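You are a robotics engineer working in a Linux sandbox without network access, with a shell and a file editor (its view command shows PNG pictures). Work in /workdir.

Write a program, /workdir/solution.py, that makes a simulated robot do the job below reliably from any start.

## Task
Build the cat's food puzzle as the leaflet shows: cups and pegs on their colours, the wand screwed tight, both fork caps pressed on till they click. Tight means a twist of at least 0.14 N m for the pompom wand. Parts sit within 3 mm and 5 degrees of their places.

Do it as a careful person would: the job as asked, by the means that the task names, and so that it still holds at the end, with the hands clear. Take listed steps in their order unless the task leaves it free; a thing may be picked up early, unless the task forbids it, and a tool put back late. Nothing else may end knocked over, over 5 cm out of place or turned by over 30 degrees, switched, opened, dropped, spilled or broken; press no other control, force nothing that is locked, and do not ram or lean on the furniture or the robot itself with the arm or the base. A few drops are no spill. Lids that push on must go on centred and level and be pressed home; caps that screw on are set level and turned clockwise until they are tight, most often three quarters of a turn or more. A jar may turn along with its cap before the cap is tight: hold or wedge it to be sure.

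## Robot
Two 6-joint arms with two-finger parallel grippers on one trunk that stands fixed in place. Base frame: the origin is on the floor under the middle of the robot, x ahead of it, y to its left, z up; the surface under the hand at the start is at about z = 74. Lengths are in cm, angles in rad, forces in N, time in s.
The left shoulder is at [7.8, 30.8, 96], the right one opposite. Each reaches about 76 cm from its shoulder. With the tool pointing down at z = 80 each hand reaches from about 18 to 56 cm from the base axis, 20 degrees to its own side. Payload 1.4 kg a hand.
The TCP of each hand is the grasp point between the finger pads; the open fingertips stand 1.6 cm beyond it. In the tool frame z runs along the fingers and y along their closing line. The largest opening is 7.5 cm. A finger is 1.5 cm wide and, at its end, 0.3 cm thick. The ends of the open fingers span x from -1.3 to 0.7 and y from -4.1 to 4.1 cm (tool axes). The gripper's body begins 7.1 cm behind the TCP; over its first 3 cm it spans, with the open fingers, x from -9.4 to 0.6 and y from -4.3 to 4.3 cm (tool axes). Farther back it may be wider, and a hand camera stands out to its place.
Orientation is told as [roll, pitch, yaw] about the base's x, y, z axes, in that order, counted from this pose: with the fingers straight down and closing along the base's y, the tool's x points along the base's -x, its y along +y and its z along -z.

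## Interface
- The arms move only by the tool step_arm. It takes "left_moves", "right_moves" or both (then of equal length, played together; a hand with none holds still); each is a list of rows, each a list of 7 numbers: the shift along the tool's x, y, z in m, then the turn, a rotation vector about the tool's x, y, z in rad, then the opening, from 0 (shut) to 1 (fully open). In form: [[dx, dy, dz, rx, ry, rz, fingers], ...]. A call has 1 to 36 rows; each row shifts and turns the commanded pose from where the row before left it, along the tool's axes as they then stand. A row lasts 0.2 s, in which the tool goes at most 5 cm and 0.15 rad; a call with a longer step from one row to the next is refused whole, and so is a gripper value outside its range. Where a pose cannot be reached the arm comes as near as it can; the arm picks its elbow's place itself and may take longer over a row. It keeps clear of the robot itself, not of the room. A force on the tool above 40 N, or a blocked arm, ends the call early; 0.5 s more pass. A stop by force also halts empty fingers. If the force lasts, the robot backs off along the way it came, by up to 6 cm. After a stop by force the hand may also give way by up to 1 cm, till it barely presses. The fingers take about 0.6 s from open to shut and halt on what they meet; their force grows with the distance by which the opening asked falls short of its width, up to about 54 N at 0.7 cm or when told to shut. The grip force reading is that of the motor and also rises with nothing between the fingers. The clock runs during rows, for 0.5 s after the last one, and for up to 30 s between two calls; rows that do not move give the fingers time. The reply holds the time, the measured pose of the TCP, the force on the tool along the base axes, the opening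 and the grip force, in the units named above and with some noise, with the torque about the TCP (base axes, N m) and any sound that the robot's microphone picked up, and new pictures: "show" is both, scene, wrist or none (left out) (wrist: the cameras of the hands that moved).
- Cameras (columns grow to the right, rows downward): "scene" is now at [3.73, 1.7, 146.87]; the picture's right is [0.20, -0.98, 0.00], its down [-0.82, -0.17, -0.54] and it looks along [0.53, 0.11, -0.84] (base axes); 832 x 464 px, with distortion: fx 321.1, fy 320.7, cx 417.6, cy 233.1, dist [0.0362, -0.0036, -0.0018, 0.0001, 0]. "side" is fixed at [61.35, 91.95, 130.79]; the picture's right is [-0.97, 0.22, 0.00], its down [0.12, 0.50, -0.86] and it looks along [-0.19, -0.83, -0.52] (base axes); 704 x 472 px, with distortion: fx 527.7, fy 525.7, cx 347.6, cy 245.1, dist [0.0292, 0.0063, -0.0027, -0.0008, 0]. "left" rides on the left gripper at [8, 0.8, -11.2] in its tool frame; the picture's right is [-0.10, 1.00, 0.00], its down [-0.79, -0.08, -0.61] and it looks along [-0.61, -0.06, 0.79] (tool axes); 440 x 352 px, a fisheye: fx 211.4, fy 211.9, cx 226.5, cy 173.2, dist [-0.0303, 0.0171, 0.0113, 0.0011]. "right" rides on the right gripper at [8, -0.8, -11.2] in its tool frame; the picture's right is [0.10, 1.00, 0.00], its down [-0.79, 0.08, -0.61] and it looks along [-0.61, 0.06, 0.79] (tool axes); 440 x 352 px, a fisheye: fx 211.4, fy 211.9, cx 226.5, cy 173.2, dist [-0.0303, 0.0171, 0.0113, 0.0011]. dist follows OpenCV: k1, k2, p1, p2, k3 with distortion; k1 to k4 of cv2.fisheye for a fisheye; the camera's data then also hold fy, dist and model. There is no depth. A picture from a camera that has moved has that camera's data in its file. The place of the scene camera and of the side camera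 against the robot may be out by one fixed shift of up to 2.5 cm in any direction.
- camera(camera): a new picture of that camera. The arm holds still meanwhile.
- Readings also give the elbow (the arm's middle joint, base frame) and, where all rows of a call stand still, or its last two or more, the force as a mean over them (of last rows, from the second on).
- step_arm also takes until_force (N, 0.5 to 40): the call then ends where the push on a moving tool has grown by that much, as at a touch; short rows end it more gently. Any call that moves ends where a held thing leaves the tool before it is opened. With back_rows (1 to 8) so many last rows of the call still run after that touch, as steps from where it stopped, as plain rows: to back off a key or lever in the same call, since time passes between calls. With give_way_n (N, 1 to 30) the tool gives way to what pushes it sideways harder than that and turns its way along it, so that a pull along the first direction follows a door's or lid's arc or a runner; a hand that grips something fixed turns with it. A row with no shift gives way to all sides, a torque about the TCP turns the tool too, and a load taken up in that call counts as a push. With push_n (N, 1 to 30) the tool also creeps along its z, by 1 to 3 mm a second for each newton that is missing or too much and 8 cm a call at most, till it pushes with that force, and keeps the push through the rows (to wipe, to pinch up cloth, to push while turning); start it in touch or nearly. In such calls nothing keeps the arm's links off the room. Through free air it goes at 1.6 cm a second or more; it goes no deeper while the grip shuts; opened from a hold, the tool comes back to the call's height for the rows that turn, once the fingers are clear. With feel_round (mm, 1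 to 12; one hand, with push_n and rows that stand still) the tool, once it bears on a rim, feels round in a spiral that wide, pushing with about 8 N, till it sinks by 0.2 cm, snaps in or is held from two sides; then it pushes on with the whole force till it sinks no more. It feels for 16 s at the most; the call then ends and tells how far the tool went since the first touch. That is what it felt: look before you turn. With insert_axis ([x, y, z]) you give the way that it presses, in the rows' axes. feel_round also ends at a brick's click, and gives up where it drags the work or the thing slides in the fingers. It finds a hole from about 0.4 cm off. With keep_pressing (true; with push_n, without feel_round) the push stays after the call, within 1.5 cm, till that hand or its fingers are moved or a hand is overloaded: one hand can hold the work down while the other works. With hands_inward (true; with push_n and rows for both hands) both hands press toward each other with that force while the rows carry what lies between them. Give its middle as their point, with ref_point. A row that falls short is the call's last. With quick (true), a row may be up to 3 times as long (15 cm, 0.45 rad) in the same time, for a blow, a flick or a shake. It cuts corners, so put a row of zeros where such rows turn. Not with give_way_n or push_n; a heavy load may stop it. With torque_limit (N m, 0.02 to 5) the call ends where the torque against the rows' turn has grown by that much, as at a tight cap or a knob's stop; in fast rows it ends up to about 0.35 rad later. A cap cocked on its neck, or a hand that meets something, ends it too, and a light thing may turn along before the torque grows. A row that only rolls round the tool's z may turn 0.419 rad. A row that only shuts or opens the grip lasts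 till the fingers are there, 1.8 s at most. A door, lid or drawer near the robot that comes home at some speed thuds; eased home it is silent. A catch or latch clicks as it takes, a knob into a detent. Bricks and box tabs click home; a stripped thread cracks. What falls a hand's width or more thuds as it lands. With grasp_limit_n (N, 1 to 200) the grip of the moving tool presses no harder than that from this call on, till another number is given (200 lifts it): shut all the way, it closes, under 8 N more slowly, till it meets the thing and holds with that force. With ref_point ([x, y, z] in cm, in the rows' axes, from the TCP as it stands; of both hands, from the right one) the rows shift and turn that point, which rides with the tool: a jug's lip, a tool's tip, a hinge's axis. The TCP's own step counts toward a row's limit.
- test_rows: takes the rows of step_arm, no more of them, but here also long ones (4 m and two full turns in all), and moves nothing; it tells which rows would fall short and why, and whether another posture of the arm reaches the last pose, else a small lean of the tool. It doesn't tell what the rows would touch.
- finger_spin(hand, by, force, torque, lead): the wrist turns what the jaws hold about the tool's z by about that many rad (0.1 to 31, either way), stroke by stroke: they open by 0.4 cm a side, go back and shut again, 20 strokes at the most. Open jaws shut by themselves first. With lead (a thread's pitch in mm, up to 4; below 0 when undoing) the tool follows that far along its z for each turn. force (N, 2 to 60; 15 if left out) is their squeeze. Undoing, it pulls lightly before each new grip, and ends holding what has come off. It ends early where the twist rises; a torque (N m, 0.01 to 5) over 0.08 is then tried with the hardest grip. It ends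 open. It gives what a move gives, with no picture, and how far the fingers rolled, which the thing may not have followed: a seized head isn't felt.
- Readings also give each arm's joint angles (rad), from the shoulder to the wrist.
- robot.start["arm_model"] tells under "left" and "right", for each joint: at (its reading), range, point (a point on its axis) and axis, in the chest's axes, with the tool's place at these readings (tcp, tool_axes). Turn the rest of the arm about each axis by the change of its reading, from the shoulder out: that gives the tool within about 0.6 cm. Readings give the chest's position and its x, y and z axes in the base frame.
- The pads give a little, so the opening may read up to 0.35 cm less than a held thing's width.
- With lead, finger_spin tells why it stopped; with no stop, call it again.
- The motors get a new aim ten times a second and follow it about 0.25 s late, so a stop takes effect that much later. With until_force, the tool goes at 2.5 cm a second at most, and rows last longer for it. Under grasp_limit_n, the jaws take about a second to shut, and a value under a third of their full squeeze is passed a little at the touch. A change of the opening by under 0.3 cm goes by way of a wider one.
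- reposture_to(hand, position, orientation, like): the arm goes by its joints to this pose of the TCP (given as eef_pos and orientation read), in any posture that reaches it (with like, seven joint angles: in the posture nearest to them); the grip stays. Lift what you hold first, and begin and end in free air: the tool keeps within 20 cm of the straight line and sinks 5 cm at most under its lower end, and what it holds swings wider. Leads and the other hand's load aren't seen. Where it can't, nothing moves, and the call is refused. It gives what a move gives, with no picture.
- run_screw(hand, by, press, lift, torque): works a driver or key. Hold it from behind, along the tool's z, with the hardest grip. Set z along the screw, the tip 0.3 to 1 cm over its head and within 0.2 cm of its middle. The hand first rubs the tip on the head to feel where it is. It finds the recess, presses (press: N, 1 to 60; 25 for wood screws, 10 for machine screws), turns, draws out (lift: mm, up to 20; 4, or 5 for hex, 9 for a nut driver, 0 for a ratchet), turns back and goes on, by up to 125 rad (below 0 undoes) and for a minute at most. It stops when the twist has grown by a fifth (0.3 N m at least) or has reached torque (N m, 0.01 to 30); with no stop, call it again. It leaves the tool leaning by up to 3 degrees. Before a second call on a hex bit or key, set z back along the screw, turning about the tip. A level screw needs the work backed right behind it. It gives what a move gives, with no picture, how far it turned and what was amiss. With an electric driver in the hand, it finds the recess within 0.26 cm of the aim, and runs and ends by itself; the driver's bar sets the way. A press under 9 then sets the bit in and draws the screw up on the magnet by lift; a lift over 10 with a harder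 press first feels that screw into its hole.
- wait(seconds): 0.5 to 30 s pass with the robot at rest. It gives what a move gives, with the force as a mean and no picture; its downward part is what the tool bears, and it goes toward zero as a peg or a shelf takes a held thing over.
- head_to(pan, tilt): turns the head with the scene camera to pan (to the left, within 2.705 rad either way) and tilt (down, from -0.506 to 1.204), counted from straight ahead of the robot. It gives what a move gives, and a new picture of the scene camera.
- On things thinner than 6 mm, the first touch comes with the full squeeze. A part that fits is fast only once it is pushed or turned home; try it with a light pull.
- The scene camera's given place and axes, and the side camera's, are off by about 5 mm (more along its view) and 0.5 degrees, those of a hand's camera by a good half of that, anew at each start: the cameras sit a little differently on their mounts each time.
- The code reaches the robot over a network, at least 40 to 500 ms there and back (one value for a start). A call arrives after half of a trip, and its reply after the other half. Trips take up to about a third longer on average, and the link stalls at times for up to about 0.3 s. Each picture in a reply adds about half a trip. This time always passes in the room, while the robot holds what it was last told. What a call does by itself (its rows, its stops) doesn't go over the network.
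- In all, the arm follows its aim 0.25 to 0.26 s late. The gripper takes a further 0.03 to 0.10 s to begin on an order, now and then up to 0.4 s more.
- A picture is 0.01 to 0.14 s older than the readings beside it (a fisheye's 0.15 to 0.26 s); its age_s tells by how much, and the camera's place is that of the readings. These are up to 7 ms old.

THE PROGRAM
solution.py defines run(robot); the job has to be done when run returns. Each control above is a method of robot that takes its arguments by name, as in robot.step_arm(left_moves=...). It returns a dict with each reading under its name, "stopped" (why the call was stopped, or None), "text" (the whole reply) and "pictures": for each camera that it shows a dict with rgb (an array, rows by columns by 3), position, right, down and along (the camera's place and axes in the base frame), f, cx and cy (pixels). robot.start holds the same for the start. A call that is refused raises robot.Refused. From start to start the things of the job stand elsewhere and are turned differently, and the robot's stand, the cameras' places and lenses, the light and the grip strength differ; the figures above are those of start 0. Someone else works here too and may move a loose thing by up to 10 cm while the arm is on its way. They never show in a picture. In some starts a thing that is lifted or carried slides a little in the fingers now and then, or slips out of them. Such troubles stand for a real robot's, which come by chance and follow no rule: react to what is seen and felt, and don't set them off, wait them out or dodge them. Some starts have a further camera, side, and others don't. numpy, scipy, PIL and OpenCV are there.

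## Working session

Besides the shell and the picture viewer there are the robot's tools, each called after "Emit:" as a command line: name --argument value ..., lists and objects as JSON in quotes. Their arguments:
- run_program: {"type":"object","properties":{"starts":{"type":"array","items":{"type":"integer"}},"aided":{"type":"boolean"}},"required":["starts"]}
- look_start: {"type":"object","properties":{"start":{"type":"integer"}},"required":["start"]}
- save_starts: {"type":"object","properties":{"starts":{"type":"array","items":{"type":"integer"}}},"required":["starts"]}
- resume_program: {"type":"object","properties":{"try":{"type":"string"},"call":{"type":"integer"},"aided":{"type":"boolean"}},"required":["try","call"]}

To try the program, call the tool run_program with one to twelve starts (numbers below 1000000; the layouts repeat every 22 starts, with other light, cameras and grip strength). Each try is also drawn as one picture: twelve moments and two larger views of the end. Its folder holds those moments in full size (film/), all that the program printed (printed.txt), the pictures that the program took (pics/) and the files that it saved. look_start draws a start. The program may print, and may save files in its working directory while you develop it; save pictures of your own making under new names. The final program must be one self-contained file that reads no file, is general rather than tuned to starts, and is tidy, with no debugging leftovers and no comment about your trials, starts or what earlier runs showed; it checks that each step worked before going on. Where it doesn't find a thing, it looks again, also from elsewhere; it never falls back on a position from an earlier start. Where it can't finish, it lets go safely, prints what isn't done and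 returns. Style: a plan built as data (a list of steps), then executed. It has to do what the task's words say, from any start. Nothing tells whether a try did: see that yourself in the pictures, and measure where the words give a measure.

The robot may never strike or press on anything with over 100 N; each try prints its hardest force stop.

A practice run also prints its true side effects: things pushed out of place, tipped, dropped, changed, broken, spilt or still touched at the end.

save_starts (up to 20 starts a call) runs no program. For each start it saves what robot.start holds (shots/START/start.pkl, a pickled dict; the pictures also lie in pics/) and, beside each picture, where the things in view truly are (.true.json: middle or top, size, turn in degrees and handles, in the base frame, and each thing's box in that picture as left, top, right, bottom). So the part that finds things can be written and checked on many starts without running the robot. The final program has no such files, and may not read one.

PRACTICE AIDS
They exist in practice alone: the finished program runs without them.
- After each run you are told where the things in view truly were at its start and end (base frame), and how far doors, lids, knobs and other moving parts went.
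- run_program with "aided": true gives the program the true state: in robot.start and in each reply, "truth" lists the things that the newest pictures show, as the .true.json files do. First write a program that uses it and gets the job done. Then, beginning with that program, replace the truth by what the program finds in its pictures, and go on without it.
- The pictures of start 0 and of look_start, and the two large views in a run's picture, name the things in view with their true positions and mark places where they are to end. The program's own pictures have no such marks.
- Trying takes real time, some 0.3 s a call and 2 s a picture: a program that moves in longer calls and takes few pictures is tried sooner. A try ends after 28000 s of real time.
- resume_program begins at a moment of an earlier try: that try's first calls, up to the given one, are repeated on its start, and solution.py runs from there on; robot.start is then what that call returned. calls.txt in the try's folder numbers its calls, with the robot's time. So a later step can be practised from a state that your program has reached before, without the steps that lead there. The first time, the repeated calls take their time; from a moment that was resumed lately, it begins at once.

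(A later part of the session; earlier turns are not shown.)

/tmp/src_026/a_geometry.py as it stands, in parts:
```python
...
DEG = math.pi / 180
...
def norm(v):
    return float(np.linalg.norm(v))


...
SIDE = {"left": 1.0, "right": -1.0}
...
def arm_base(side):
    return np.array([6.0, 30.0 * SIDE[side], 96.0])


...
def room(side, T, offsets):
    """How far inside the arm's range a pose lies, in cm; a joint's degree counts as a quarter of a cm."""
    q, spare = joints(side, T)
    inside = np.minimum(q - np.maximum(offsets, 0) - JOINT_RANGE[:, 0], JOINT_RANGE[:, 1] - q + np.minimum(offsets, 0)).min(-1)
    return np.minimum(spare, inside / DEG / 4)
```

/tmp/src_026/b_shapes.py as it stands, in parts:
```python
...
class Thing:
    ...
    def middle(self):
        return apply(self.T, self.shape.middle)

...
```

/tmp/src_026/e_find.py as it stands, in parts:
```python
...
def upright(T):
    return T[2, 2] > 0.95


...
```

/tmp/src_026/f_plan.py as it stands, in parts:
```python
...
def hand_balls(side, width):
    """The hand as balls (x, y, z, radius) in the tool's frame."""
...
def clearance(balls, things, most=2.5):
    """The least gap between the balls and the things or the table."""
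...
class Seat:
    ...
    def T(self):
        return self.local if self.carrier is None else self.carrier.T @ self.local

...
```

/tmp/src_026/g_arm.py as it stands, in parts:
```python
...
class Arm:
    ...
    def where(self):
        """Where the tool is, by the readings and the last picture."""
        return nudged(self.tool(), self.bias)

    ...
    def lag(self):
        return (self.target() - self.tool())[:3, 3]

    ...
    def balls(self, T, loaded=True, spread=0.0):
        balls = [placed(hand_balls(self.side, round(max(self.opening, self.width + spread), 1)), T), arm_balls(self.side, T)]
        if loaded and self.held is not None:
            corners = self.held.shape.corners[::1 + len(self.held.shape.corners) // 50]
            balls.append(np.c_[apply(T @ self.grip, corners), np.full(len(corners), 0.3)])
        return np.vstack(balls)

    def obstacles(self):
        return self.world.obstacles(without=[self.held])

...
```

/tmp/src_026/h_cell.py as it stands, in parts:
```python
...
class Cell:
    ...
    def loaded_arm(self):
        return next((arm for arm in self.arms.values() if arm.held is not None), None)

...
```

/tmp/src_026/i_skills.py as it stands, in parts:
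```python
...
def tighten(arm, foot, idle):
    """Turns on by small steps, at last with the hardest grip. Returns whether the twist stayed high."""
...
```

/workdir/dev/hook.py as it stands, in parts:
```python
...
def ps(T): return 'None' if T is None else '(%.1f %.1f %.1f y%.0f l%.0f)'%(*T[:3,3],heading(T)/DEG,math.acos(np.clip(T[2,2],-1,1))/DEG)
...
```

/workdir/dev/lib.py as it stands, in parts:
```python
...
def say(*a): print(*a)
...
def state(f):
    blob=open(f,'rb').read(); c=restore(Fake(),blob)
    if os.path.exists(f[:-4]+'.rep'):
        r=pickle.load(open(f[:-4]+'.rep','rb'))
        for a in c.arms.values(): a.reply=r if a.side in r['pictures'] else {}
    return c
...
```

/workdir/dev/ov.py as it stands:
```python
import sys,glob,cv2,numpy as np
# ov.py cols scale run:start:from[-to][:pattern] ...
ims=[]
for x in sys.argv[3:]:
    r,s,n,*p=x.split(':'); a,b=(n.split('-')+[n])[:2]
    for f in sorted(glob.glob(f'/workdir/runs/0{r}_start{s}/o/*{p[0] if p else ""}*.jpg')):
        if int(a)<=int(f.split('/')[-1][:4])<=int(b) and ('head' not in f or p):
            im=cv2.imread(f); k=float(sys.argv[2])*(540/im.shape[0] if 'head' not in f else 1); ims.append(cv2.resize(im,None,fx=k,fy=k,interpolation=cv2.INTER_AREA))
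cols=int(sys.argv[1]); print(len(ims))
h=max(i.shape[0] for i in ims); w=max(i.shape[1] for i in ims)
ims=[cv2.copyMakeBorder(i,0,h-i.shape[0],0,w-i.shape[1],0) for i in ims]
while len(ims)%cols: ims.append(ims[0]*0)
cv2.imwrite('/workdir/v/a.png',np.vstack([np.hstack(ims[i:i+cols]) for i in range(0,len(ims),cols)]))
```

View /workdir/v/a.png

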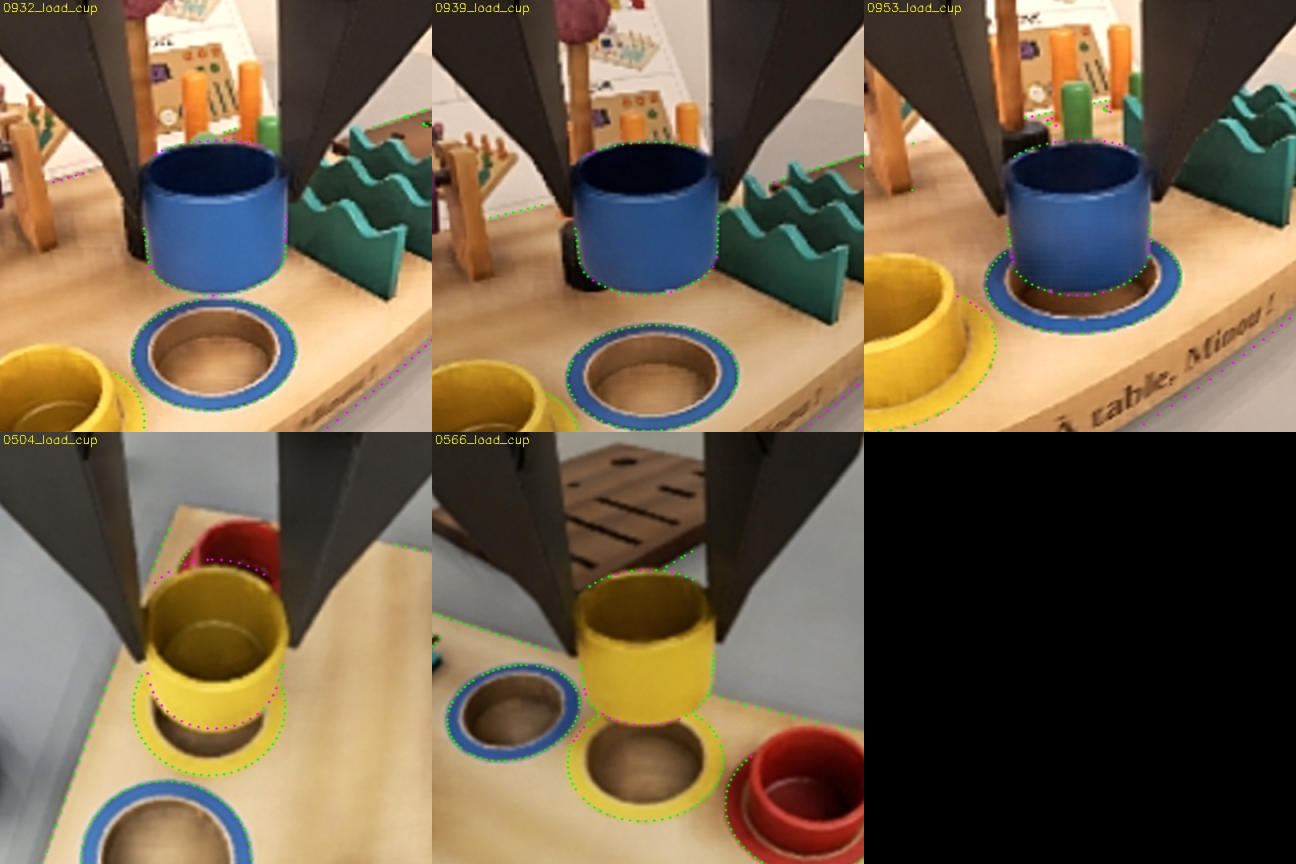

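```bash
cd /workdir && ./lg 26 20 586 615 'look good' | cut -c1-150; python3 dev/ov.py 4 0.6 26:20:594-680:load 26:29:345-400:load 26:17:403-425:load 26:19:328-400:load; ls runs/026_start20/o | awk -F_ '$1>=594 && $1<=680' | tr '\n' ' '
```

```text
 586 = still_there True 0.46 n47
 586 = next_carry teal fence at (46.7 -10.9 74.4 y-91 l0) right g6 t37 w0.6 -> board(10.2 -4.8 1.2 y0 l0) (1s cpu; total cpu 285 wall 2287)
 586 pick fence
 588 = spot 0.69 moved [0.0 0.0 0.0]d [0.4 0.1 0.0]mm
 590 = reach_down miss [0.0 0.0 -0.2]d [-0.5 -0.9 -0.2]mm
 592 mv lag [3.25 -0.28 4.57] F [0.1 1.0 -0.2] Tq [-0.03 0.04 -0.02] w 0.48 53.3 
 593 picked lag [4.2 -1.01 6.26] F [0.3 -0.4 -0.8] Tq [0.04 -0.01 0.05] w 0.48 52.9 
 593 press_in tilt 37 view -0.06 0.96 room 5.7 gap 0.4
 593 sink_straight 
 594 = look_at_load SLID 45/46 moved [1.6 -9.5 0.9]d [10.0 2.1 -1.2]mm
 594 press_in tilt 27 view -0.04 0.90 room 2.5 gap 0.6
 596 hook_in pull [1. 1.]
 597 = look_at_load 42/46 moved [0.1 0.2 -0.0]d [-0.1 0.0 -0.1]mm
 604 = hover miss [0.2 -0.3 0.1]d [1.2 1.2 0.3]mm
 605 bear [-2.6 11.2 0.1]d [-2.5 -2.3 16.0]mm lag [-7.68 -9.35 -9.7 ] F [-1.8 -1.6 12.7] Tq [0.08 -0.32 -0.04] w 0.48 53.0 
 606 bear [-3.3 11.1 0.2]d [1.9 -0.2 10.5]mm lag [2.79 -14.65 -4.44] F [-2.3 4.0 6.8] Tq [0.02 -0.06 0.16] w 0.48 52.9 
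 607 bear [-3.4 11.3 0.1]d [2.2 0.0 8.6]mm lag [3.18 -16.51 -5.41] F [-3.5 2.8 7.8] Tq [-0.02 -0.08 0.05] w 0.48 52.7 
 608 bear [-3.3 11.6 0.2]d [2.2 0.2 8.1]mm lag [3.22 -16.63 -6.92] F [-3.0 3.4 8.9] Tq [-0.04 -0.14 0.01] w 0.48 52.5 
 609 bear [-0.4 1.3 0.1]d [0.9 1.6 3.1]mm lag [-1.72 -15.02 -5.46] F [-0.3 0.7 6.9] Tq [0.02 0.32 0.14] w 0.48 53.0 
 610 bear [-0.1 0.7 0.3]d [-0.9 1.1 1.0]mm lag [-9.2 -11.39 -13.06] F [0.5 0.5 16.2] Tq [-0.05 0.45 0.08] w 0.48 53.4 
 611 bear [-0.1 0.4 0.4]d [-1.7 0.7 0.2]mm lag [-9.28 -10.66 -14.33] F [-1.1 0.0 19.3] Tq [-0.06 0.37 0.05] w 0.48 53.1 
 612 = look_at_load 30/32 moved [-0.1 -0.3 0.1]d [0.2 -0.1 0.1]mm
 612 = off_seat high 4.4 aside 1.4 lean 1.0
 614 hook_in pull [1. -1.]
 615 = look_at_load 42/44 moved [0.2 0.0 -0.2]d [0.4 -0.0 0.4]mm
29
0594_load_fence.jpg 0597_load_fence.jpg 0612_load_fence.jpg 0615_load_fence.jpg 0629_load_fence.jpg 0632_load_fence.jpg 0643_load_fence.jpg 0646_load_fence.jpg 0657_load_fence.jpg 0665_head.jpg 0669_load_fence.jpg 0679_load_fence.jpg 
```

View /workdir/v/a.png

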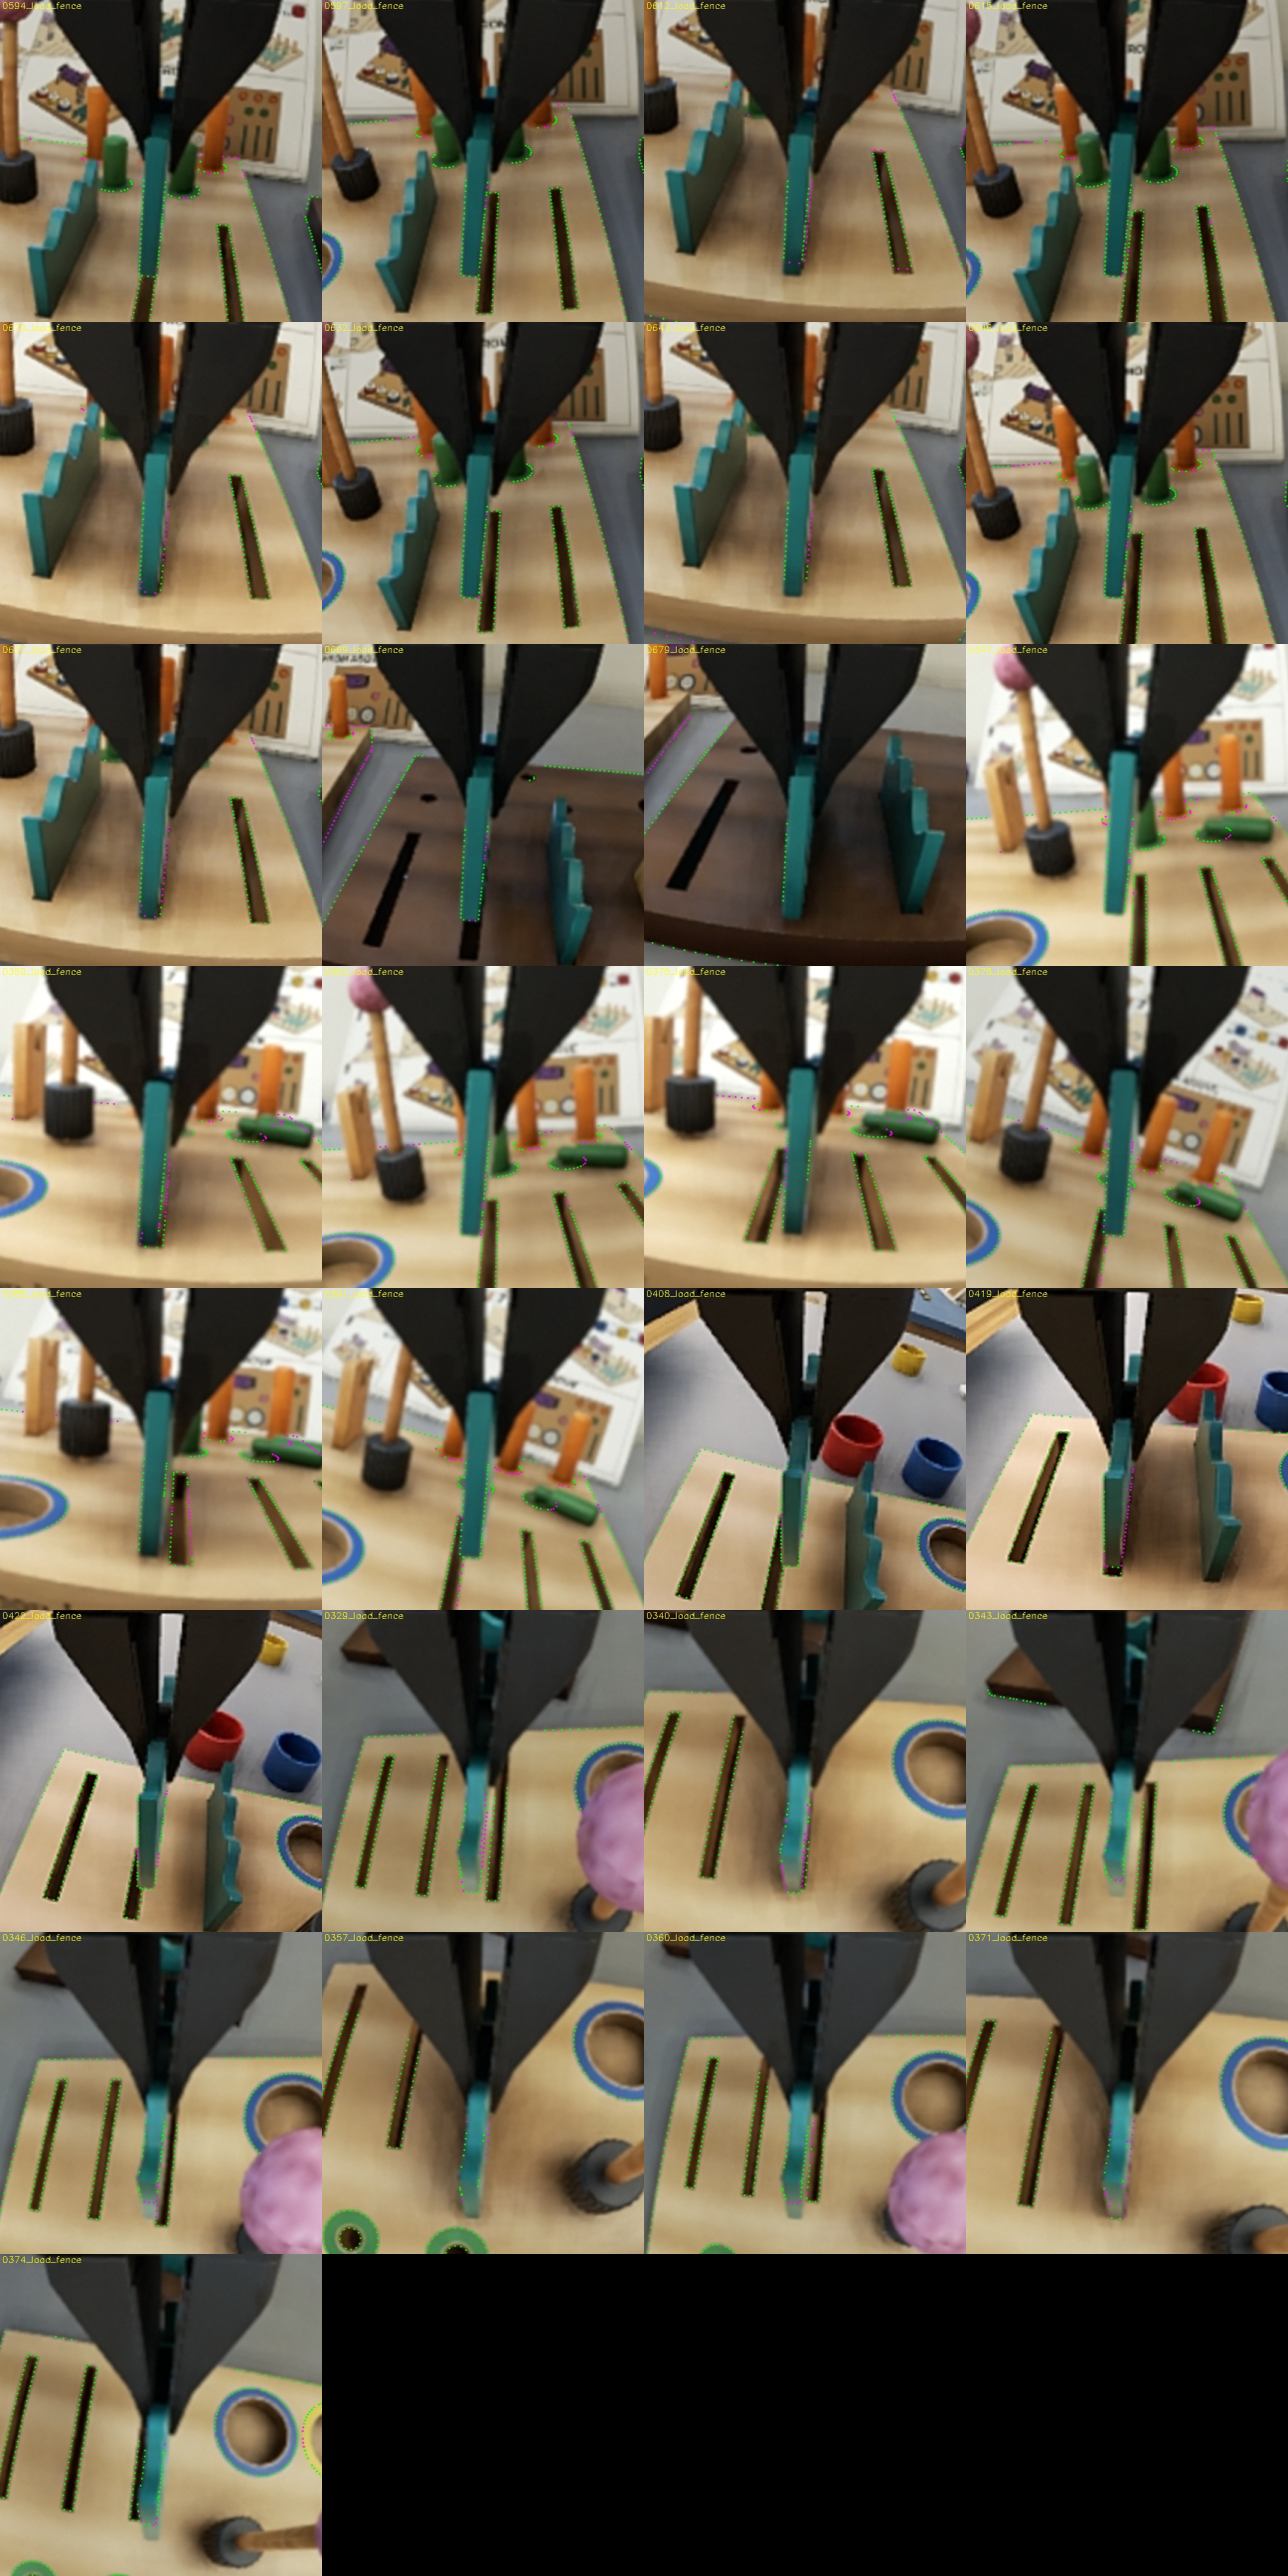

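```bash
cd /workdir && for s in 11 13 17 18 19 20 26 29; do echo "== $s"; grep -B5 "slipped out" runs/026_start$s/say.txt | grep -v "= look good\|^--" | sed -E 's/ +[0-9]+s +/ /; s/  +/ /g; s/\[ /[/g' | cut -c1-165; done; echo; grep -c SLID runs/026_*/say.txt
```

```text
== 11
 580 mv lag [0.16 -0.83 -1.61] F [0.4, 0.8, 0.1] Tq [0.01, 0.0, -0.02] w 0.47 59.6 
 581 picked lag [0.45 -1.18 0.75] F [-0.1, 0.2, -1.2] Tq [0.0, 0.02, -0.03] w 0.47 60.0 
 581 press_in tilt 44 view -0.06 0.99 room 15.2 gap 0.5
 583 hook_in pull [1. 1.]
 584 ~ step_arm stopped in row 14 (right hand): the held thing left the tool; the commanded pose is now the measured one
 584 recover !!!! Trouble: the fence slipped out of the fingers
== 13
== 17
 233 mv lag [-0.48 0.69 0.5 ] F [-0.5, -0.2, 0.4] Tq [-0.02, 0.01, -0.01] w 1.3 58.0 
 234 picked lag [-0.31 1.23 1.54] F [0.0, 0.0, -0.7] Tq [0.02, -0.02, 0.0] w 1.31 0.0 
 234 set_down tilt 10 view 0.67 -0.06 room 7.2 gap 0.2
 235 ~ step_arm stopped in row 1 (right hand): the held thing left the tool; the commanded pose is now the measured one
 235 recover !!!! Trouble: the short peg slipped out of the fingers
 445 mv lag [0.05 -1.28 -0.15] F [0.7, 0.4, 0.2] Tq [-0.01, 0.08, 0.01] w 0.52 58.3 
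 446 picked lag [-0.01 -1.61 0.67] F [0.0, 0.2, -0.8] Tq [-0.01, -0.02, 0.01] w 0.52 58.2 
 446 press_in tilt 20 view 0.06 -0.84 room 7.2 gap 0.4
 446 sink_straight 
 447 ~ step_arm heard: thud stopped in row 19 (right hand): the held thing left the tool; the commanded pose is now the measured one
 447 recover !!!! Trouble: the fence slipped out of the fingers
== 18
== 19
 371 = look_at_load 8/17 moved [-0.4 0.3 -0.0]d [-0.3 -0.3 -0.0]mm
 371 = off_seat high -1.7 aside 7.8 lean 0.1
 373 hook_in pull [1. -1.]
 374 = look_at_load 28/36 moved [0.1 -0.4 -0.1]d [0.5 0.5 -0.1]mm
 375 recover !!!! Trouble: the fence slipped out of the fingers
== 20
 252 mv lag [1.31 0.47 -0.23] F [0.6, -0.2, 0.1] Tq [0.02, -0.06, -0.01] w 3.52 53.5 
 253 picked lag [1.55 0.61 0.93] F [3.1, -1.9, -0.5] Tq [0.04, -0.01, 0.0] w 3.52 52.8 
 253 press_in tilt 60 view 0.99 -0.06 room 1.8 gap 1.4
 253 sink_straight 
 254 ~ step_arm stopped in row 8 (left hand): the held thing left the tool; the commanded pose is now the measured one
 254 recover !!!! Trouble: the fork slipped out of the fingers
 short peg green (59.7 4.6 75.2 y55 l0) F
 short peg green (59.3 8.9 75.2 y75 l0) F
 727 press_in tilt 27 view -0.04 0.91 room 15.1 gap 0.6
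 727 sink_straight 
 730 ~ step_arm heard: thud stopped in row 18 (right hand): the held thing left the tool; the commanded pose is now the measured one
 730 recover !!!! Trouble: the fence slipped out of the fingers
== 26
 462 = look_at_load 25/29 moved [-0.8 -1.4 -0.0]d [1.5 -0.9 1.4]mm
 462 = off_seat high 10.3 aside 24.2 lean 2.5
 464 hook_in pull [-0.83 0.56]
 465 ~ step_arm stopped in row 11 (left hand): the held thing left the tool; the commanded pose is now the measured one
 465 recover !!!! Trouble: the tall peg slipped out of the fingers
 496 = find_on_table orange tall peg 0.37 (31.5 67.7 74.8 y-180 l90)
 496 search tall peg
 497 ~ step_arm stopped in row 1 (right hand): the held thing left the tool; the commanded pose is now the measured one
 497 press_in tilt 54 view 0.45 0.89 room 6.9 gap 0.9
 497 sink_straight 
 499 recover !!!! Trouble: the short peg slipped out of the fingers
== 29
 short peg green (59.9 -6.7 75.2 y48 l0) F
 short peg green (61.2 -10.9 75.2 y78 l0) F
 482 press_in tilt 42 view -0.03 0.98 room 16.2 gap 0.7
 482 sink_straight 
 483 ~ step_arm stopped in row 20 (right hand): the held thing left the tool; the commanded pose is now the measured one
 483 recover !!!! Trouble: the fence slipped out of the fingers

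runs/026_start11/say.txt:3
runs/026_start13/say.txt:1
runs/026_start15/say.txt:2
runs/026_start16/say.txt:2
runs/026_start17/say.txt:0
runs/026_start18/say.txt:3
runs/026_start19/say.txt:2
runs/026_start20/say.txt:2
runs/026_start21/say.txt:6
runs/026_start24/say.txt:2
runs/026_start26/say.txt:3
runs/026_start29/say.txt:4
```

```bash
cd /workdir
cat dev/lib.py; cat > dev/lay.py <<'E'
exec(open('/workdir/dev/lib.py').read())
import glob
LAY={}
for d in sorted(glob.glob('/workdir/runs/02[5-9]_start*')):
    s=int(d.split('start')[1]); LAY[s%22]=sorted(glob.glob(d+'/st/*.pkl'))[0]
E
cat > /tmp/l.py <<'E'
exec(open('/workdir/dev/lay.py').read())
for k in sorted(LAY):
    c=state(LAY[k]); c=c[0] if isinstance(c,tuple) else c; w=c.world
    o=[]
    for p in w.parts:
        if p.carrier is None:
            if p.T is None: o.append(p.kind+'?'); continue
            r=min(norm((p.middle-arm_base(s))[:2]) for s in SIDE)
            if r>58 or not upright(p.T) and p.kind!='drum': o.append('%s%s(%.0f,%.0f)r%.0f'%(p.kind.replace('short ',''),'' if upright(p.T) else '_',*p.middle[:2],r))
    print(k,'B',ps(w.board.T)[1:-4],'L%.0f'%w.leaflet.T[0,3],' '.join(o))
E
python3 /tmp/l.py
```

```text
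import os,sys; os.environ["OMP_NUM_THREADS"]=os.environ["OPENBLAS_NUM_THREADS"]="1"; sys.path.insert(0,"/workdir")
import glob,json
exec(''.join(open(f).read() for f in sorted(glob.glob('/workdir/src/[a-j]_*.py'))))
exec(open('/workdir/dev/hook.py').read())
def say(*a): print(*a)
class Fake:
    start=None; Refused=KeyError
def state(f):
    blob=open(f,'rb').read(); c=restore(Fake(),blob)
    if os.path.exists(f[:-4]+'.rep'):
        r=pickle.load(open(f[:-4]+'.rep','rb'))
        for a in c.arms.values(): a.reply=r if a.side in r['pictures'] else {}
    return c
def picture(f):
    j=json.load(open(f[:-4]+'.json')); j['rgb']=cv2.imread(f)[...,::-1].copy(); return View(j)
def show(view,things,centre=None,r=90,scale=3):
    im=cv2.resize(view.rgb,None,fx=scale,fy=scale,interpolation=cv2.INTER_CUBIC)
    for t in things:
        l=match(view,outline(view,t,[x for x in getattr(view,"things",things) if x.T is not None and (x is t or x.kind!=t.kind or norm(x.middle-t.middle)>1.5)]),2)
        if not len(l.points): continue
        for p,o in zip(view.project(apply(t.T,l.points)),l.agreeing(view)): cv2.circle(im,(int(round(((p[0]+.5)*scale-.5)*8)),int(round(((p[1]+.5)*scale-.5)*8))),8,(0,255,0) if o else (255,0,255),-1,cv2.LINE_AA,3)
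    if centre is not None:
        im=cv2.copyMakeBorder(im,1500,1500,1500,1500,0); x,y=(np.clip(view.project(centre),0,view.size)*scale+1500).astype(int); im=im[y-r*scale:y+r*scale,x-r*scale:x+r*scale]
    return im[::-1,::-1].copy() if view.fisheye else im
def tile(ims,cols,f='/workdir/v/a.png'):
    h=max(i.shape[0] for i in ims); w=max(i.shape[1] for i in ims)
    ims=[cv2.copyMakeBorder(i,0,h-i.shape[0],0,w-i.shape[1],0) for i in ims]
    while len(ims)%cols: ims.append(ims[0]*0)
    cv2.imwrite(f,np.vstack([np.hstack(ims[i:i+cols]) for i in range(0,len(ims),cols)])[...,::-1])
def fake_reply(a,f,width=None):
    j=json.load(open(f[:-4]+'.json')); j['rgb']=cv2.imread(f)[...,::-1].copy(); a.reply={'pictures':{a.side:j}}
    a.told=View(j).given@inv(a.camera); a.q=joints(a.side,a.told)[0]
    if width: a.width=width
0 B 53.1 5.8 74.0 y-85 L74 drum(65,46)r61 peg_(75,-35)r70 peg_(71,-2)r71
1 B 55.0 0.2 74.0 y-90 L73 drum(67,31)r61 peg_(37,-31)r31 peg_(32,-14)r30
2 B 54.8 16.9 74.0 y-90 L74 lid(74,56)r72 cap(50,70)r60 peg(70,14)r66 peg_(40,15)r37
3 B 53.4 8.3 74.0 y-84 L71 drum(74,39)r68 cup(72,48)r68 peg_(73,-21)r68 peg_(49,-11)r47
4 B 45.6 1.0 74.0 y2 L65 drum(68,35)r62 peg_(74,-41)r69 peg_(60,-26)r54
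5 B 54.0 19.6 74.0 y-87 L74 drum(65,44)r61 lid(68,58)r68 peg(66,-1)r67 peg_(60,-3)r60
6 B 44.8 23.3 74.0 y179 L72 cup(66,36)r60 lid(70,51)r67 lid(60,56)r60 peg_(39,11)r38
7 B 59.2 0.6 74.0 y-95 L77 drum(78,33)r72 cup(63,49)r60 peg(72,-43)r68 peg_(43,-13)r41
8 B 47.2 -6.3 74.0 y178 L71 drum(68,19)r63 peg_(41,-20)r36 peg(67,-48)r63
9 B 46.5 4.3 74.0 y168 L72 lid(75,34)r69 peg_(31,-29)r25
11 B 59.4 0.4 74.0 y-95 L74 drum(66,43)r62 peg_(40,-25)r34 peg_(64,-19)r60
12 B 56.4 12.9 74.0 y-94 L71 cap(66,49)r63 peg_(38,-38)r33 peg(70,-22)r65
13 B 38.2 0.5 74.0 y132 L69 drum(66,27)r60 peg_(63,-24)r58 peg_(35,-26)r30
15 B 46.2 -1.8 74.0 y-176 L73 drum(66,42)r61 lid(64,18)r59 lid(73,21)r67 peg_(38,-33)r32 peg_(46,-16)r42
16 B 50.4 6.7 74.0 y5 L71 cap(72,57)r71 cap(67,34)r61 peg(66,-12)r63 peg_(43,-40)r38
17 B 42.5 10.7 74.0 y-175 L72 drum(66,43)r61 peg_(81,-11)r78 peg_(44,-6)r45
18 B 55.0 7.6 74.0 y91 L74 lid(64,48)r61 lid(61,60)r62 peg_(72,1)r72 peg_(42,-1)r46
19 B 42.5 -3.4 74.0 y3 L71 drum(73,35)r68 cup(64,8)r62 peg_(70,-5)r69 peg_(69,-11)r66
20 B 56.4 16.8 74.0 y-89 L71 drum(72,45)r68 cup(63,55)r63 peg_(32,4)r37
21 B 56.9 2.1 74.0 y-86 L73 drum(71,33)r65 lid(60,50)r58 peg_(39,-39)r34 peg_(70,-24)r64
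```

```bash
cd /workdir && for s in 19 17 18 13; do echo == $s; head -80 runs/026_start$s/say.txt | grep -i "peg" | grep -v "tall" | sed -E 's/ +[0-9]+s +/ /; s/  +/ /g' | cut -c1-120; done; cat src/c_vision.py | sed -n '1,243p'
```

```text
== 19
 21 = find_on_table green short peg 0.73 (66.6 -6.4 74.0 y-5 l0)
 21 = find_on_table green short peg 0.57 (65.3 -11.4 74.8 y-12 l90)
 21 search short peg
 22 = find_on_table green short peg 0.46 (72.1 -4.3 74.8 y-156 l90)
 22 search short peg
 23 = find_on_table green short peg 0.46 (66.6 -11.3 74.8 y17 l90)
 25 = find_on_table green short peg 0.56 (65.6 -11.4 74.8 y-38 l90)
 short peg green (72.1 -4.3 74.8 y-156 l90) 
 short peg green (66.6 -11.3 74.8 y17 l90) 
== 17
 20 = find_on_table green short peg 0.75 (78.1 -11.3 74.0 y0 l0)
 20 = find_on_table green short peg 0.75 (41.4 -7.0 74.0 y6 l0)
 20 search short peg
 21 = find_on_table green short peg 0.62 (83.6 -10.9 74.8 y-171 l90)
 21 search short peg
 22 = find_on_table green short peg 0.46 (45.6 -4.5 74.8 y-148 l90)
 short peg green (83.6 -10.9 74.8 y-171 l90) 
 short peg green (45.6 -4.5 74.8 y-148 l90) 
== 18
 18 = find_on_table green short peg 0.79 (69.8 0.0 74.0 y7 l0)
 18 = find_on_table green short peg 0.73 (40.0 -3.2 74.0 y1 l0)
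 18 search short peg
 19 = find_on_table green short peg 0.54 (74.2 2.1 74.8 y-155 l90)
 19 search short peg
 20 = find_on_table green short peg 0.52 (44.1 0.1 74.8 y-140 l90)
 short peg green (74.2 2.1 74.8 y-155 l90) 
 short peg green (44.1 0.1 74.8 y-140 l90) 
== 13
 21 = find_on_table green short peg 0.65 (60.6 -24.0 74.0 y-9 l0)
 21 = find_on_table green short peg 0.79 (34.8 -24.8 74.0 y5 l0)
 21 search short peg
 22 = find_on_table green short peg 0.49 (65.7 -24.1 74.8 y180 l90)
 22 search short peg
 25 = find_on_table green short peg 0.61 (34.4 -24.3 74.8 y-65 l90)
 27 = find_on_table green short peg 0.60 (34.4 -25.1 74.8 y42 l90)
 short peg green (65.7 -24.1 74.8 y180 l90) 
 short peg green (34.4 -24.3 74.8 y-65 l90) 
# ----------------------------------------------------------------------------- pictures

TONE_AXES = np.array([[0.707, 0.408, 0.26], [-0.707, 0.408, 0.26], [0.0, -0.816, 0.26]])
BLUR = 0.3


class View:
    """One picture with its lens, and the camera's pose as told (given) and as it is believed to be (T)."""

    def __init__(self, picture):
        self.rgb = np.asarray(picture["rgb"])
        self.image = self.rgb.astype(np.float32)
        U, _, V = np.linalg.svd(np.array([picture["right"], picture["down"], picture["along"]], float).T)
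        self.given = pose(U @ V, picture["position"])
        self.T = self.given.copy()
        self.f = np.array([picture["f"], picture.get("fy", picture["f"])], float)
        self.centre = np.array([picture["cx"], picture["cy"]], float)
        self.k = np.r_[np.asarray(picture.get("dist", ()), float), np.zeros(5)][:5]
        self.fisheye = picture.get("model") == "fisheye"
        self.size = np.array(self.rgb.shape[1::-1])
        self.tones = tone(cv2.GaussianBlur(self.image, (0, 0), 0.9)).astype(np.float32)

    @property
    def eye(self):
        return self.T[:3, 3]

    def project(self, points):
        Q, k = (np.asarray(points, float) - self.eye) @ self.T[:3, :3], self.k
        if self.fisheye:
            r = np.hypot(Q[..., 0], Q[..., 1]) + 1e-9
            t = np.arctan2(r, Q[..., 2])
            s = t * t
            flat = Q[..., :2] * (t * (1 + s * (k[0] + s * (k[1] + s * (k[2] + s * k[3])))) / r)[..., None]
        else:
            depth = np.maximum(Q[..., 2], 1e-3)
            x, y = np.clip(Q[..., 0] / depth, -2, 2), np.clip(Q[..., 1] / depth, -2, 2)
            s = x * x + y * y
            d = 1 + s * (k[0] + s * (k[1] + s * k[4]))
            flat = np.stack([x * d + 2 * k[2] * x * y + k[3] * (s + 2 * x * x),
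                             y * d + k[2] * (s + 2 * y * y) + 2 * k[3] * x * y], -1)
        return flat * self.f + self.centre

    def rays(self, pixels):
        m, k = (np.asarray(pixels, float) - self.centre) / self.f, self.k
        if self.fisheye:
            d = np.linalg.norm(m, axis=-1, keepdims=True) + 1e-9
            t = d
            for _ in range(6):
                s = t * t
                t = d / (1 + s * (k[0] + s * (k[1] + s * (k[2] + s * k[3]))))
            local = np.concatenate([m / d * np.sin(t), np.cos(t)], -1)
        else:
            m = cv2.undistortPoints(m.reshape(-1, 1, 2), np.eye(3), k).reshape(m.shape)
            local = unit(np.concatenate([m, np.ones(m.shape[:-1] + (1,))], -1))
        return local @ self.T[:3, :3].T

    def on_level(self, pixels, z):
        d = self.rays(pixels)
        return self.eye + d * ((z - self.eye[2]) / np.minimum(d[..., 2], -1e-3))[..., None]

    def shows(self, pixels, border=4):
        inside = ((pixels > border) & (pixels < self.size - 1 - border)).all(-1)
        return inside & (np.linalg.norm(pixels - self.centre, axis=-1) < 226 - border) if self.fisheye else inside

    def sample(self, pixels, image=None, how=cv2.INTER_CUBIC):
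        image = self.image if image is None else image
        grid = pixels.reshape(-1, pixels.shape[-2], 2).astype(np.float32)
        values = cv2.remap(image, grid, None, how, borderMode=cv2.BORDER_REPLICATE)
        return values.reshape(pixels.shape[:-1] + image.shape[2:])


def tone(rgb):
    """Log colour as two hue axes and a brightness axis. Differences of tones don't depend on the light's colour."""
    return np.log(np.clip(rgb, 0, 255) + 10.0) @ TONE_AXES


def cast(eye, rays, things, swell=0.0):
    """For each ray: how far off it meets the first thing, that thing's index (-1: none) and its colour."""
    far = np.where(rays[:, 2] < -1e-3, (TABLE - eye[2]) / np.minimum(rays[:, 2], -1e-3), 1e4)
    hit = np.full(len(rays), -1)
    colour = np.tile(np.array(COLOURS["table"], float), (len(rays), 1))
    for i, thing in enumerate(things):
        pad = swell if thing.vague else 0.0
        start, d = apply(inv(thing.T), eye), rays @ thing.T[:3, :3]
        for solid in thing.shape.solids:
            to = solid.middle - start
            near = np.flatnonzero(d @ to > math.sqrt(max(to @ to - (solid.radius + pad) ** 2, 0)) - 1e-6 - (norm(to) < solid.radius + pad) * 1e3)
            if not len(near):
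                continue
            slope = d[near] @ solid.planes[:, :3].T
            t = -(solid.planes[:, :3] @ start + solid.planes[:, 3] - pad) / np.where(abs(slope) < 1e-9, 1e-9, slope)
            enter, leave = np.where(slope < 0, t, -1e9).max(1), np.where(slope >= 0, t, 1e9).min(1)
            first = (enter < leave) & (enter > 0) & (enter < far[near])
            near = near[first]
            far[near], hit[near], colour[near] = enter[first], i, COLOURS[solid.colour or thing.colour]
        if thing.shape.patches:
            on = hit == i
            colour[on] = thing.shape.painted(start + d[on] * far[on, None], colour[on])
    return far, hit, colour


@dataclass
class Outline:
    """Points on a thing's visible edges (in its own frame), the edges' normals in the picture and the tone step across them."""
    thing: object
    points: np.ndarray
    normals: np.ndarray
    steps: np.ndarray
    pixels: np.ndarray = None
    found: np.ndarray = None
    like: np.ndarray = None

    def misses(self, view):
        return np.sum((view.project(apply(self.thing.T, self.points)) - self.pixels) * self.normals, 1)

    def agreeing(self, view, within=0.9):
        return self.found & (abs(self.misses(view)) < within) if len(self.points) else np.zeros(0, bool)


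def outline(view, thing, things):
    """What should show of a thing's silhouette and markings among all the things."""
    local, tangent, outward, marked = thing.shape.edges(apply(inv(thing.T), view.eye))
    R = thing.T[:3, :3]
    points = apply(thing.T, local)
    pixels = view.project(points)
    along = view.project(points + 0.02 * tangent @ R.T) - pixels
    normals = unit(along[:, ::-1] * [1, -1])
    normals *= np.sign(np.sum(normals * (view.project(points + 0.02 * outward @ R.T) - pixels), 1))[:, None]
    keep = view.shows(pixels) & ((points - view.eye) @ view.T[:3, 2] > 1)
    cell = np.c_[np.floor(pixels / 2.5), np.round(np.arctan2(normals[:, 1], normals[:, 0]) / 1.6)]
    keep = np.flatnonzero(keep)[np.unique(cell[keep], axis=0, return_index=True)[1]]
    local, points, pixels, normals, marked = local[keep], points[keep], pixels[keep], normals[keep], marked[keep]
    if not len(local):
        return Outline(thing, local, normals, marked, pixels, np.zeros(0, bool))
    things = [thing] + [t for t in things if t is not thing]
    rays = view.rays(pixels + np.array([0, -1.2, 2.0])[:, None, None] * normals)
    far, hit, colour = (a.reshape((3, -1) + a.shape[1:]) for a in cast(view.eye, rays.reshape(-1, 3), things, 0.25))
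    vague = np.array([t.vague for t in things] + [False])[hit]
    depth = np.linalg.norm(points - view.eye, axis=1)
    plain = ~marked.any(1)
    steps = np.where(plain[:, None], tone(colour[1]) - tone(colour[2]), marked)
    keep = (far[0] > depth - 0.25) & (hit[1] == 0) & ~vague[2] & (np.linalg.norm(steps, axis=1) > 0.09)
    keep &= np.where(plain, (hit[2] <= 0) | (far[2] > depth - 0.8), hit[2] == 0)
    return Outline(thing, local[keep], normals[keep], steps[keep], pixels[keep], np.zeros(keep.sum(), bool))


def likeness(seen, wanted):
    """How well tone steps in the picture match the wanted ones, from 0 to about 1."""
    size = np.linalg.norm(wanted, axis=-1)
    along = np.sum(seen * wanted, -1) / size
    return np.clip(along / np.minimum(0.7 * size, 0.35), 0, 1.3) * np.clip(along / (np.linalg.norm(seen, axis=-1) + 0.02), 0, 1) ** 2


def match(view, line, reach):
    """Moves each of an outline's pixels across its edge, by up to reach, to where the picture shows that edge."""
    if not len(line.points):
        return line
    s = np.arange(-reach - 2.5, reach + 2.51, 0.5)
    across = line.pixels[:, None] + s[:, None] * line.normals[:, None]
    side = (line.normals[:, ::-1] * [1, -1])[:, None]
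    profile = np.clip(sum(view.sample(across + k * side) for k in (-0.8, 0, 0.8)) / 3, 0, 255)
    tones = tone(profile)
    step = tones[:, :-6] - tones[:, 6:]
    like = likeness(step, line.steps[:, None])
    strength = np.linalg.norm(step, axis=-1)
    score = like * (0.7 + 0.3 * strength / (strength.max(1, keepdims=True) + 1e-6)) * np.exp(-0.5 * (s[3:-3] / (0.9 * reach)) ** 2)
    rows, j = np.arange(len(score)), score.argmax(1)
    slope = -gaussian_filter1d(np.einsum("nsc,nc->ns", profile, profile[rows, j] - profile[rows, j + 6]), 1.3, axis=1, order=1)
    near = np.clip(j[:, None] + 3 + np.arange(-3, 4), 1, len(s) - 2)
    k = near[rows, slope[rows[:, None], near].argmax(1)]
    a, b, c = slope[rows, k - 1], slope[rows, k], slope[rows, k + 1]
    offset = s[k] + 0.5 * np.clip(0.5 * (a - c) / (a - 2 * b + c - 1e-12), -1, 1)
    line.pixels = line.pixels + offset[:, None] * line.normals
    line.like = np.minimum(like[rows, j], 1)
    line.found = (line.like > 0.28) & (b >= a) & (b >= c)
    return line


def seek(view, line, about, spread, tries=1500, rounds=4):
    """Searches for the twist of a thing about a point that lays its outline best on the picture.

    The columns of spread are the twists it may take, each as long as is likely. Returns their weights and the score."""
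    best, score = np.zeros(spread.shape[1]), 0.0
    if len(line.points) < 6:
        return best, score
    dice = np.random.default_rng(0)
    some = dice.permutation(len(line.points))[:150]
    points, normals, steps = apply(line.thing.T, line.points[some]) - about, line.normals[some], line.steps[some]
    for k in range(rounds):
        weights = np.vstack([best, best + dice.normal(size=(tries, len(best))) * 1.2 * 0.4**k])
        twists = weights @ spread.T
        pixels = view.project(about + points @ Rotation.from_rotvec(twists[:, :3]).as_matrix().transpose(0, 2, 1) + twists[:, None, 3:])
        gap = max(1.3, 2.6 - 0.5 * k)
        inside, outside = (view.sample(pixels + s * gap * normals, view.tones, cv2.INTER_LINEAR) for s in (-1, 1))
        scores = (likeness(inside - outside, steps) * view.shows(pixels)).mean(1) - 0.003 * np.sum(weights**2, 1)
        best, score = weights[scores.argmax()], scores.max()
    return best, score


def levers(view, line, about):
    """How each miss of an outline grows with a twist of its thing about a point."""
    points = apply(line.thing.T, line.points)
    here = view.project(points)
    pull = np.stack([np.sum((view.project(points + 0.01 * e) - here) * line.normals, 1) for e in np.eye(3)], 1) / 0.01
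    return np.c_[np.cross(points - about, pull), pull]


def trust(view, line, reach):
    """Weights of an outline's points in a fit: those far off count little, and many count as fewer."""
    scale = max(0.45, reach / 5)
    return line.found / (1 + (line.misses(view) / scale) ** 2) ** 1.5 / (scale**2 * max(1.5, math.sqrt(line.found.sum()) / 5))


def fit(views, thing, things, freedom, reaches=(6, 4, 2.5, 2)):
    """Fits a thing's pose to pictures. The columns of freedom are the twists it may take, each as long as is likely.

    Blur makes a thing look a little stouter or slimmer than it is, so that is fitted along."""
    start, x = thing.T, np.zeros(freedom.shape[1] + 1)
    for reach in reaches:
        lines = [(view, match(view, outline(view, thing, things), reach)) for view in views]
        for _ in range(4):
            H, g = np.eye(len(x)), x.copy()
            for view, line in lines:
                if len(line.points):
                    J, w = np.c_[levers(view, line, thing.T[:3, 3]) @ freedom, np.full(len(line.points), BLUR)], trust(view, line, reach)
                    H += J.T @ (J * w[:, None])
                    g += J.T @ (w * (line.misses(view) + BLUR * x[-1]))
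            x = x - np.linalg.solve(H, g)
            thing.T = nudged(start, freedom @ x[:-1])


def support(view, thing, things):
    """How many points of a thing's outline a picture bears out, and how many should show."""
    line = match(view, outline(view, thing, things), 2)
    return (np.sum(line.found * np.sqrt(line.like) * np.exp(-0.5 * line.misses(view) ** 2)) if len(line.points) else 0.0), len(line.points)


def shown_well(view, thing, things):
    """How well a picture bears out a thing at its pose, from 0 to about 1."""
    good, shown = support(view, thing, things)
    return good / (shown + 3) if shown >= 8 else 0.0
```

```bash
cd /workdir && cat > /tmp/l.py <<'E'
exec(open('/workdir/dev/lib.py').read())
import re
ims=[]
for d in sorted(glob.glob('runs/026_start*')):
    for l in open(d+'/say.txt'):
        if "be brought over" in l or "board is not where" in l:
            n=int(l.split()[0]); f=max(x for x in glob.glob(d+'/lk/*.pkl') if int(x[-8:-4])<=n)
            c=state(f); a=c.loaded_arm()
            if a is None: continue
            T=a.where(); B=a.balls(T,False); nh=len(hand_balls(a.side,1.0))
            gaps=sorted((clearance(B,[t]),t.kind) for t in a.obstacles())[:1]
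            cam=clearance(B[-17:-4],a.obstacles())
            print(d[-2:],n,f[-8:-4],'B' if 'board is' in l else 'O',a.held.kind,a.side[0],'tilt %.0f camz %.1f room %.1f'%(math.acos(-T[2,2])/DEG,(T@a.camera)[2,3],a.room(T)),'gap %.1f %s cam %.1f'%(*gaps[0],cam),a.force,a.lag()*10)
E
python3 /tmp/l.py
```

```text
11 203 0203 O fork l tilt 59 camz 82.9 room 1.3 gap 2.5 board cam 2.5 [-2.86  0.5  -0.33] [-0.89  0.79 -1.23]
11 270 0260 B fork l tilt 51 camz 83.5 room 4.6 gap 2.5 board cam 2.5 [-0.35  0.13  0.36] [-1.    0.71 -2.79]
11 305 0295 B fork l tilt 72 camz 78.5 room 4.9 gap 0.8 cup cam 0.8 [ 0.12  0.2  -0.15] [-1.57  0.28 -0.89]
11 317 0311 B fork l tilt 61 camz 80.9 room 3.5 gap 2.5 board cam 2.5 [-0.05 -0.35  0.41] [-1.18  0.22 -2.79]
11 351 0351 O fork l tilt 72 camz 81.5 room 6.0 gap 2.5 board cam 2.5 [-2.09 -0.1  -0.04] [-1.4   0.65  1.57]
13 359 0348 B short peg r tilt 48 camz 81.5 room 8.8 gap 1.9 wand cam 2.5 [-0.18 -0.02  0.36] [-0.13  1.67  1.75]
13 500 0491 B short peg r tilt 48 camz 81.6 room 9.7 gap 1.1 tall peg cam 2.5 [ 0.16 -0.06  0.6 ] [-1.05 -0.14 -0.2 ]
15 289 0288 B cap r tilt 56 camz 82.9 room 10.4 gap 0.1 fork cam 1.3 [ 0.78  0.   15.82] [-41.21 -12.46 -44.79]
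16 309 0306 B cap l tilt 72 camz 83.8 room 3.6 gap 0.8 trunk cam 1.5 [ 0.35 -0.15  0.55] [ 1.31 -0.23 -4.9 ]
18 537 0534 B tall peg r tilt 71 camz 80.2 room 8.0 gap 2.3 lid cam 2.3 [ 0.81  0.99 -0.86] [2.1  1.36 3.14]
18 611 0599 B tall peg r tilt 54 camz 83.3 room 2.7 gap 2.5 board cam 2.5 [-0.56 -1.33 -0.07] [2.21 0.17 0.61]
18 641 0632 B tall peg r tilt 53 camz 83.1 room 2.7 gap 2.3 tall peg cam 2.5 [-0.87 -1.29  0.23] [ 1.41 -0.39  1.38]
18 663 0661 B tall peg r tilt 71 camz 80.3 room 8.3 gap 2.5 lid cam 2.5 [ 0.19  0.07 -0.15] [ 2.57 -1.96  2.39]
19 477 0468 B fence r tilt 59 camz 79.2 room 7.2 gap 0.8 fence cam 1.8 [-0.7  -0.15  0.21] [ 0.91  0.34 -1.32]
19 517 0517 O fence r tilt 58 camz 81.2 room 7.7 gap 2.5 board cam 2.5 [-0.11  0.17  0.25] [0.48 0.24 0.36]
20 722 0722 O fence r tilt 28 camz 86.5 room 11.2 gap 2.5 board cam 2.5 [-1.14 -0.62  8.66] [-7.86  3.71 -3.62]
20 758 0757 O fence r tilt 52 camz 83.5 room 14.1 gap 2.5 board cam 2.5 [ 0.63  1.19 -0.87] [-1.01  1.05  1.85]
20 772 0772 O fence r tilt 56 camz 80.2 room 13.4 gap 2.5 board cam 2.5 [-6.31 -1.77  9.51] [ -6.17  -3.52 -11.73]Traceback (most recent call last):
  File "/tmp/l.py", line 7, in <module>
    n=int(l.split()[0]); f=max(x for x in glob.glob(d+'/lk/*.pkl') if int(x[-8:-4])<=n)
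ValueError: invalid literal for int() with base 10: 'raise'
```

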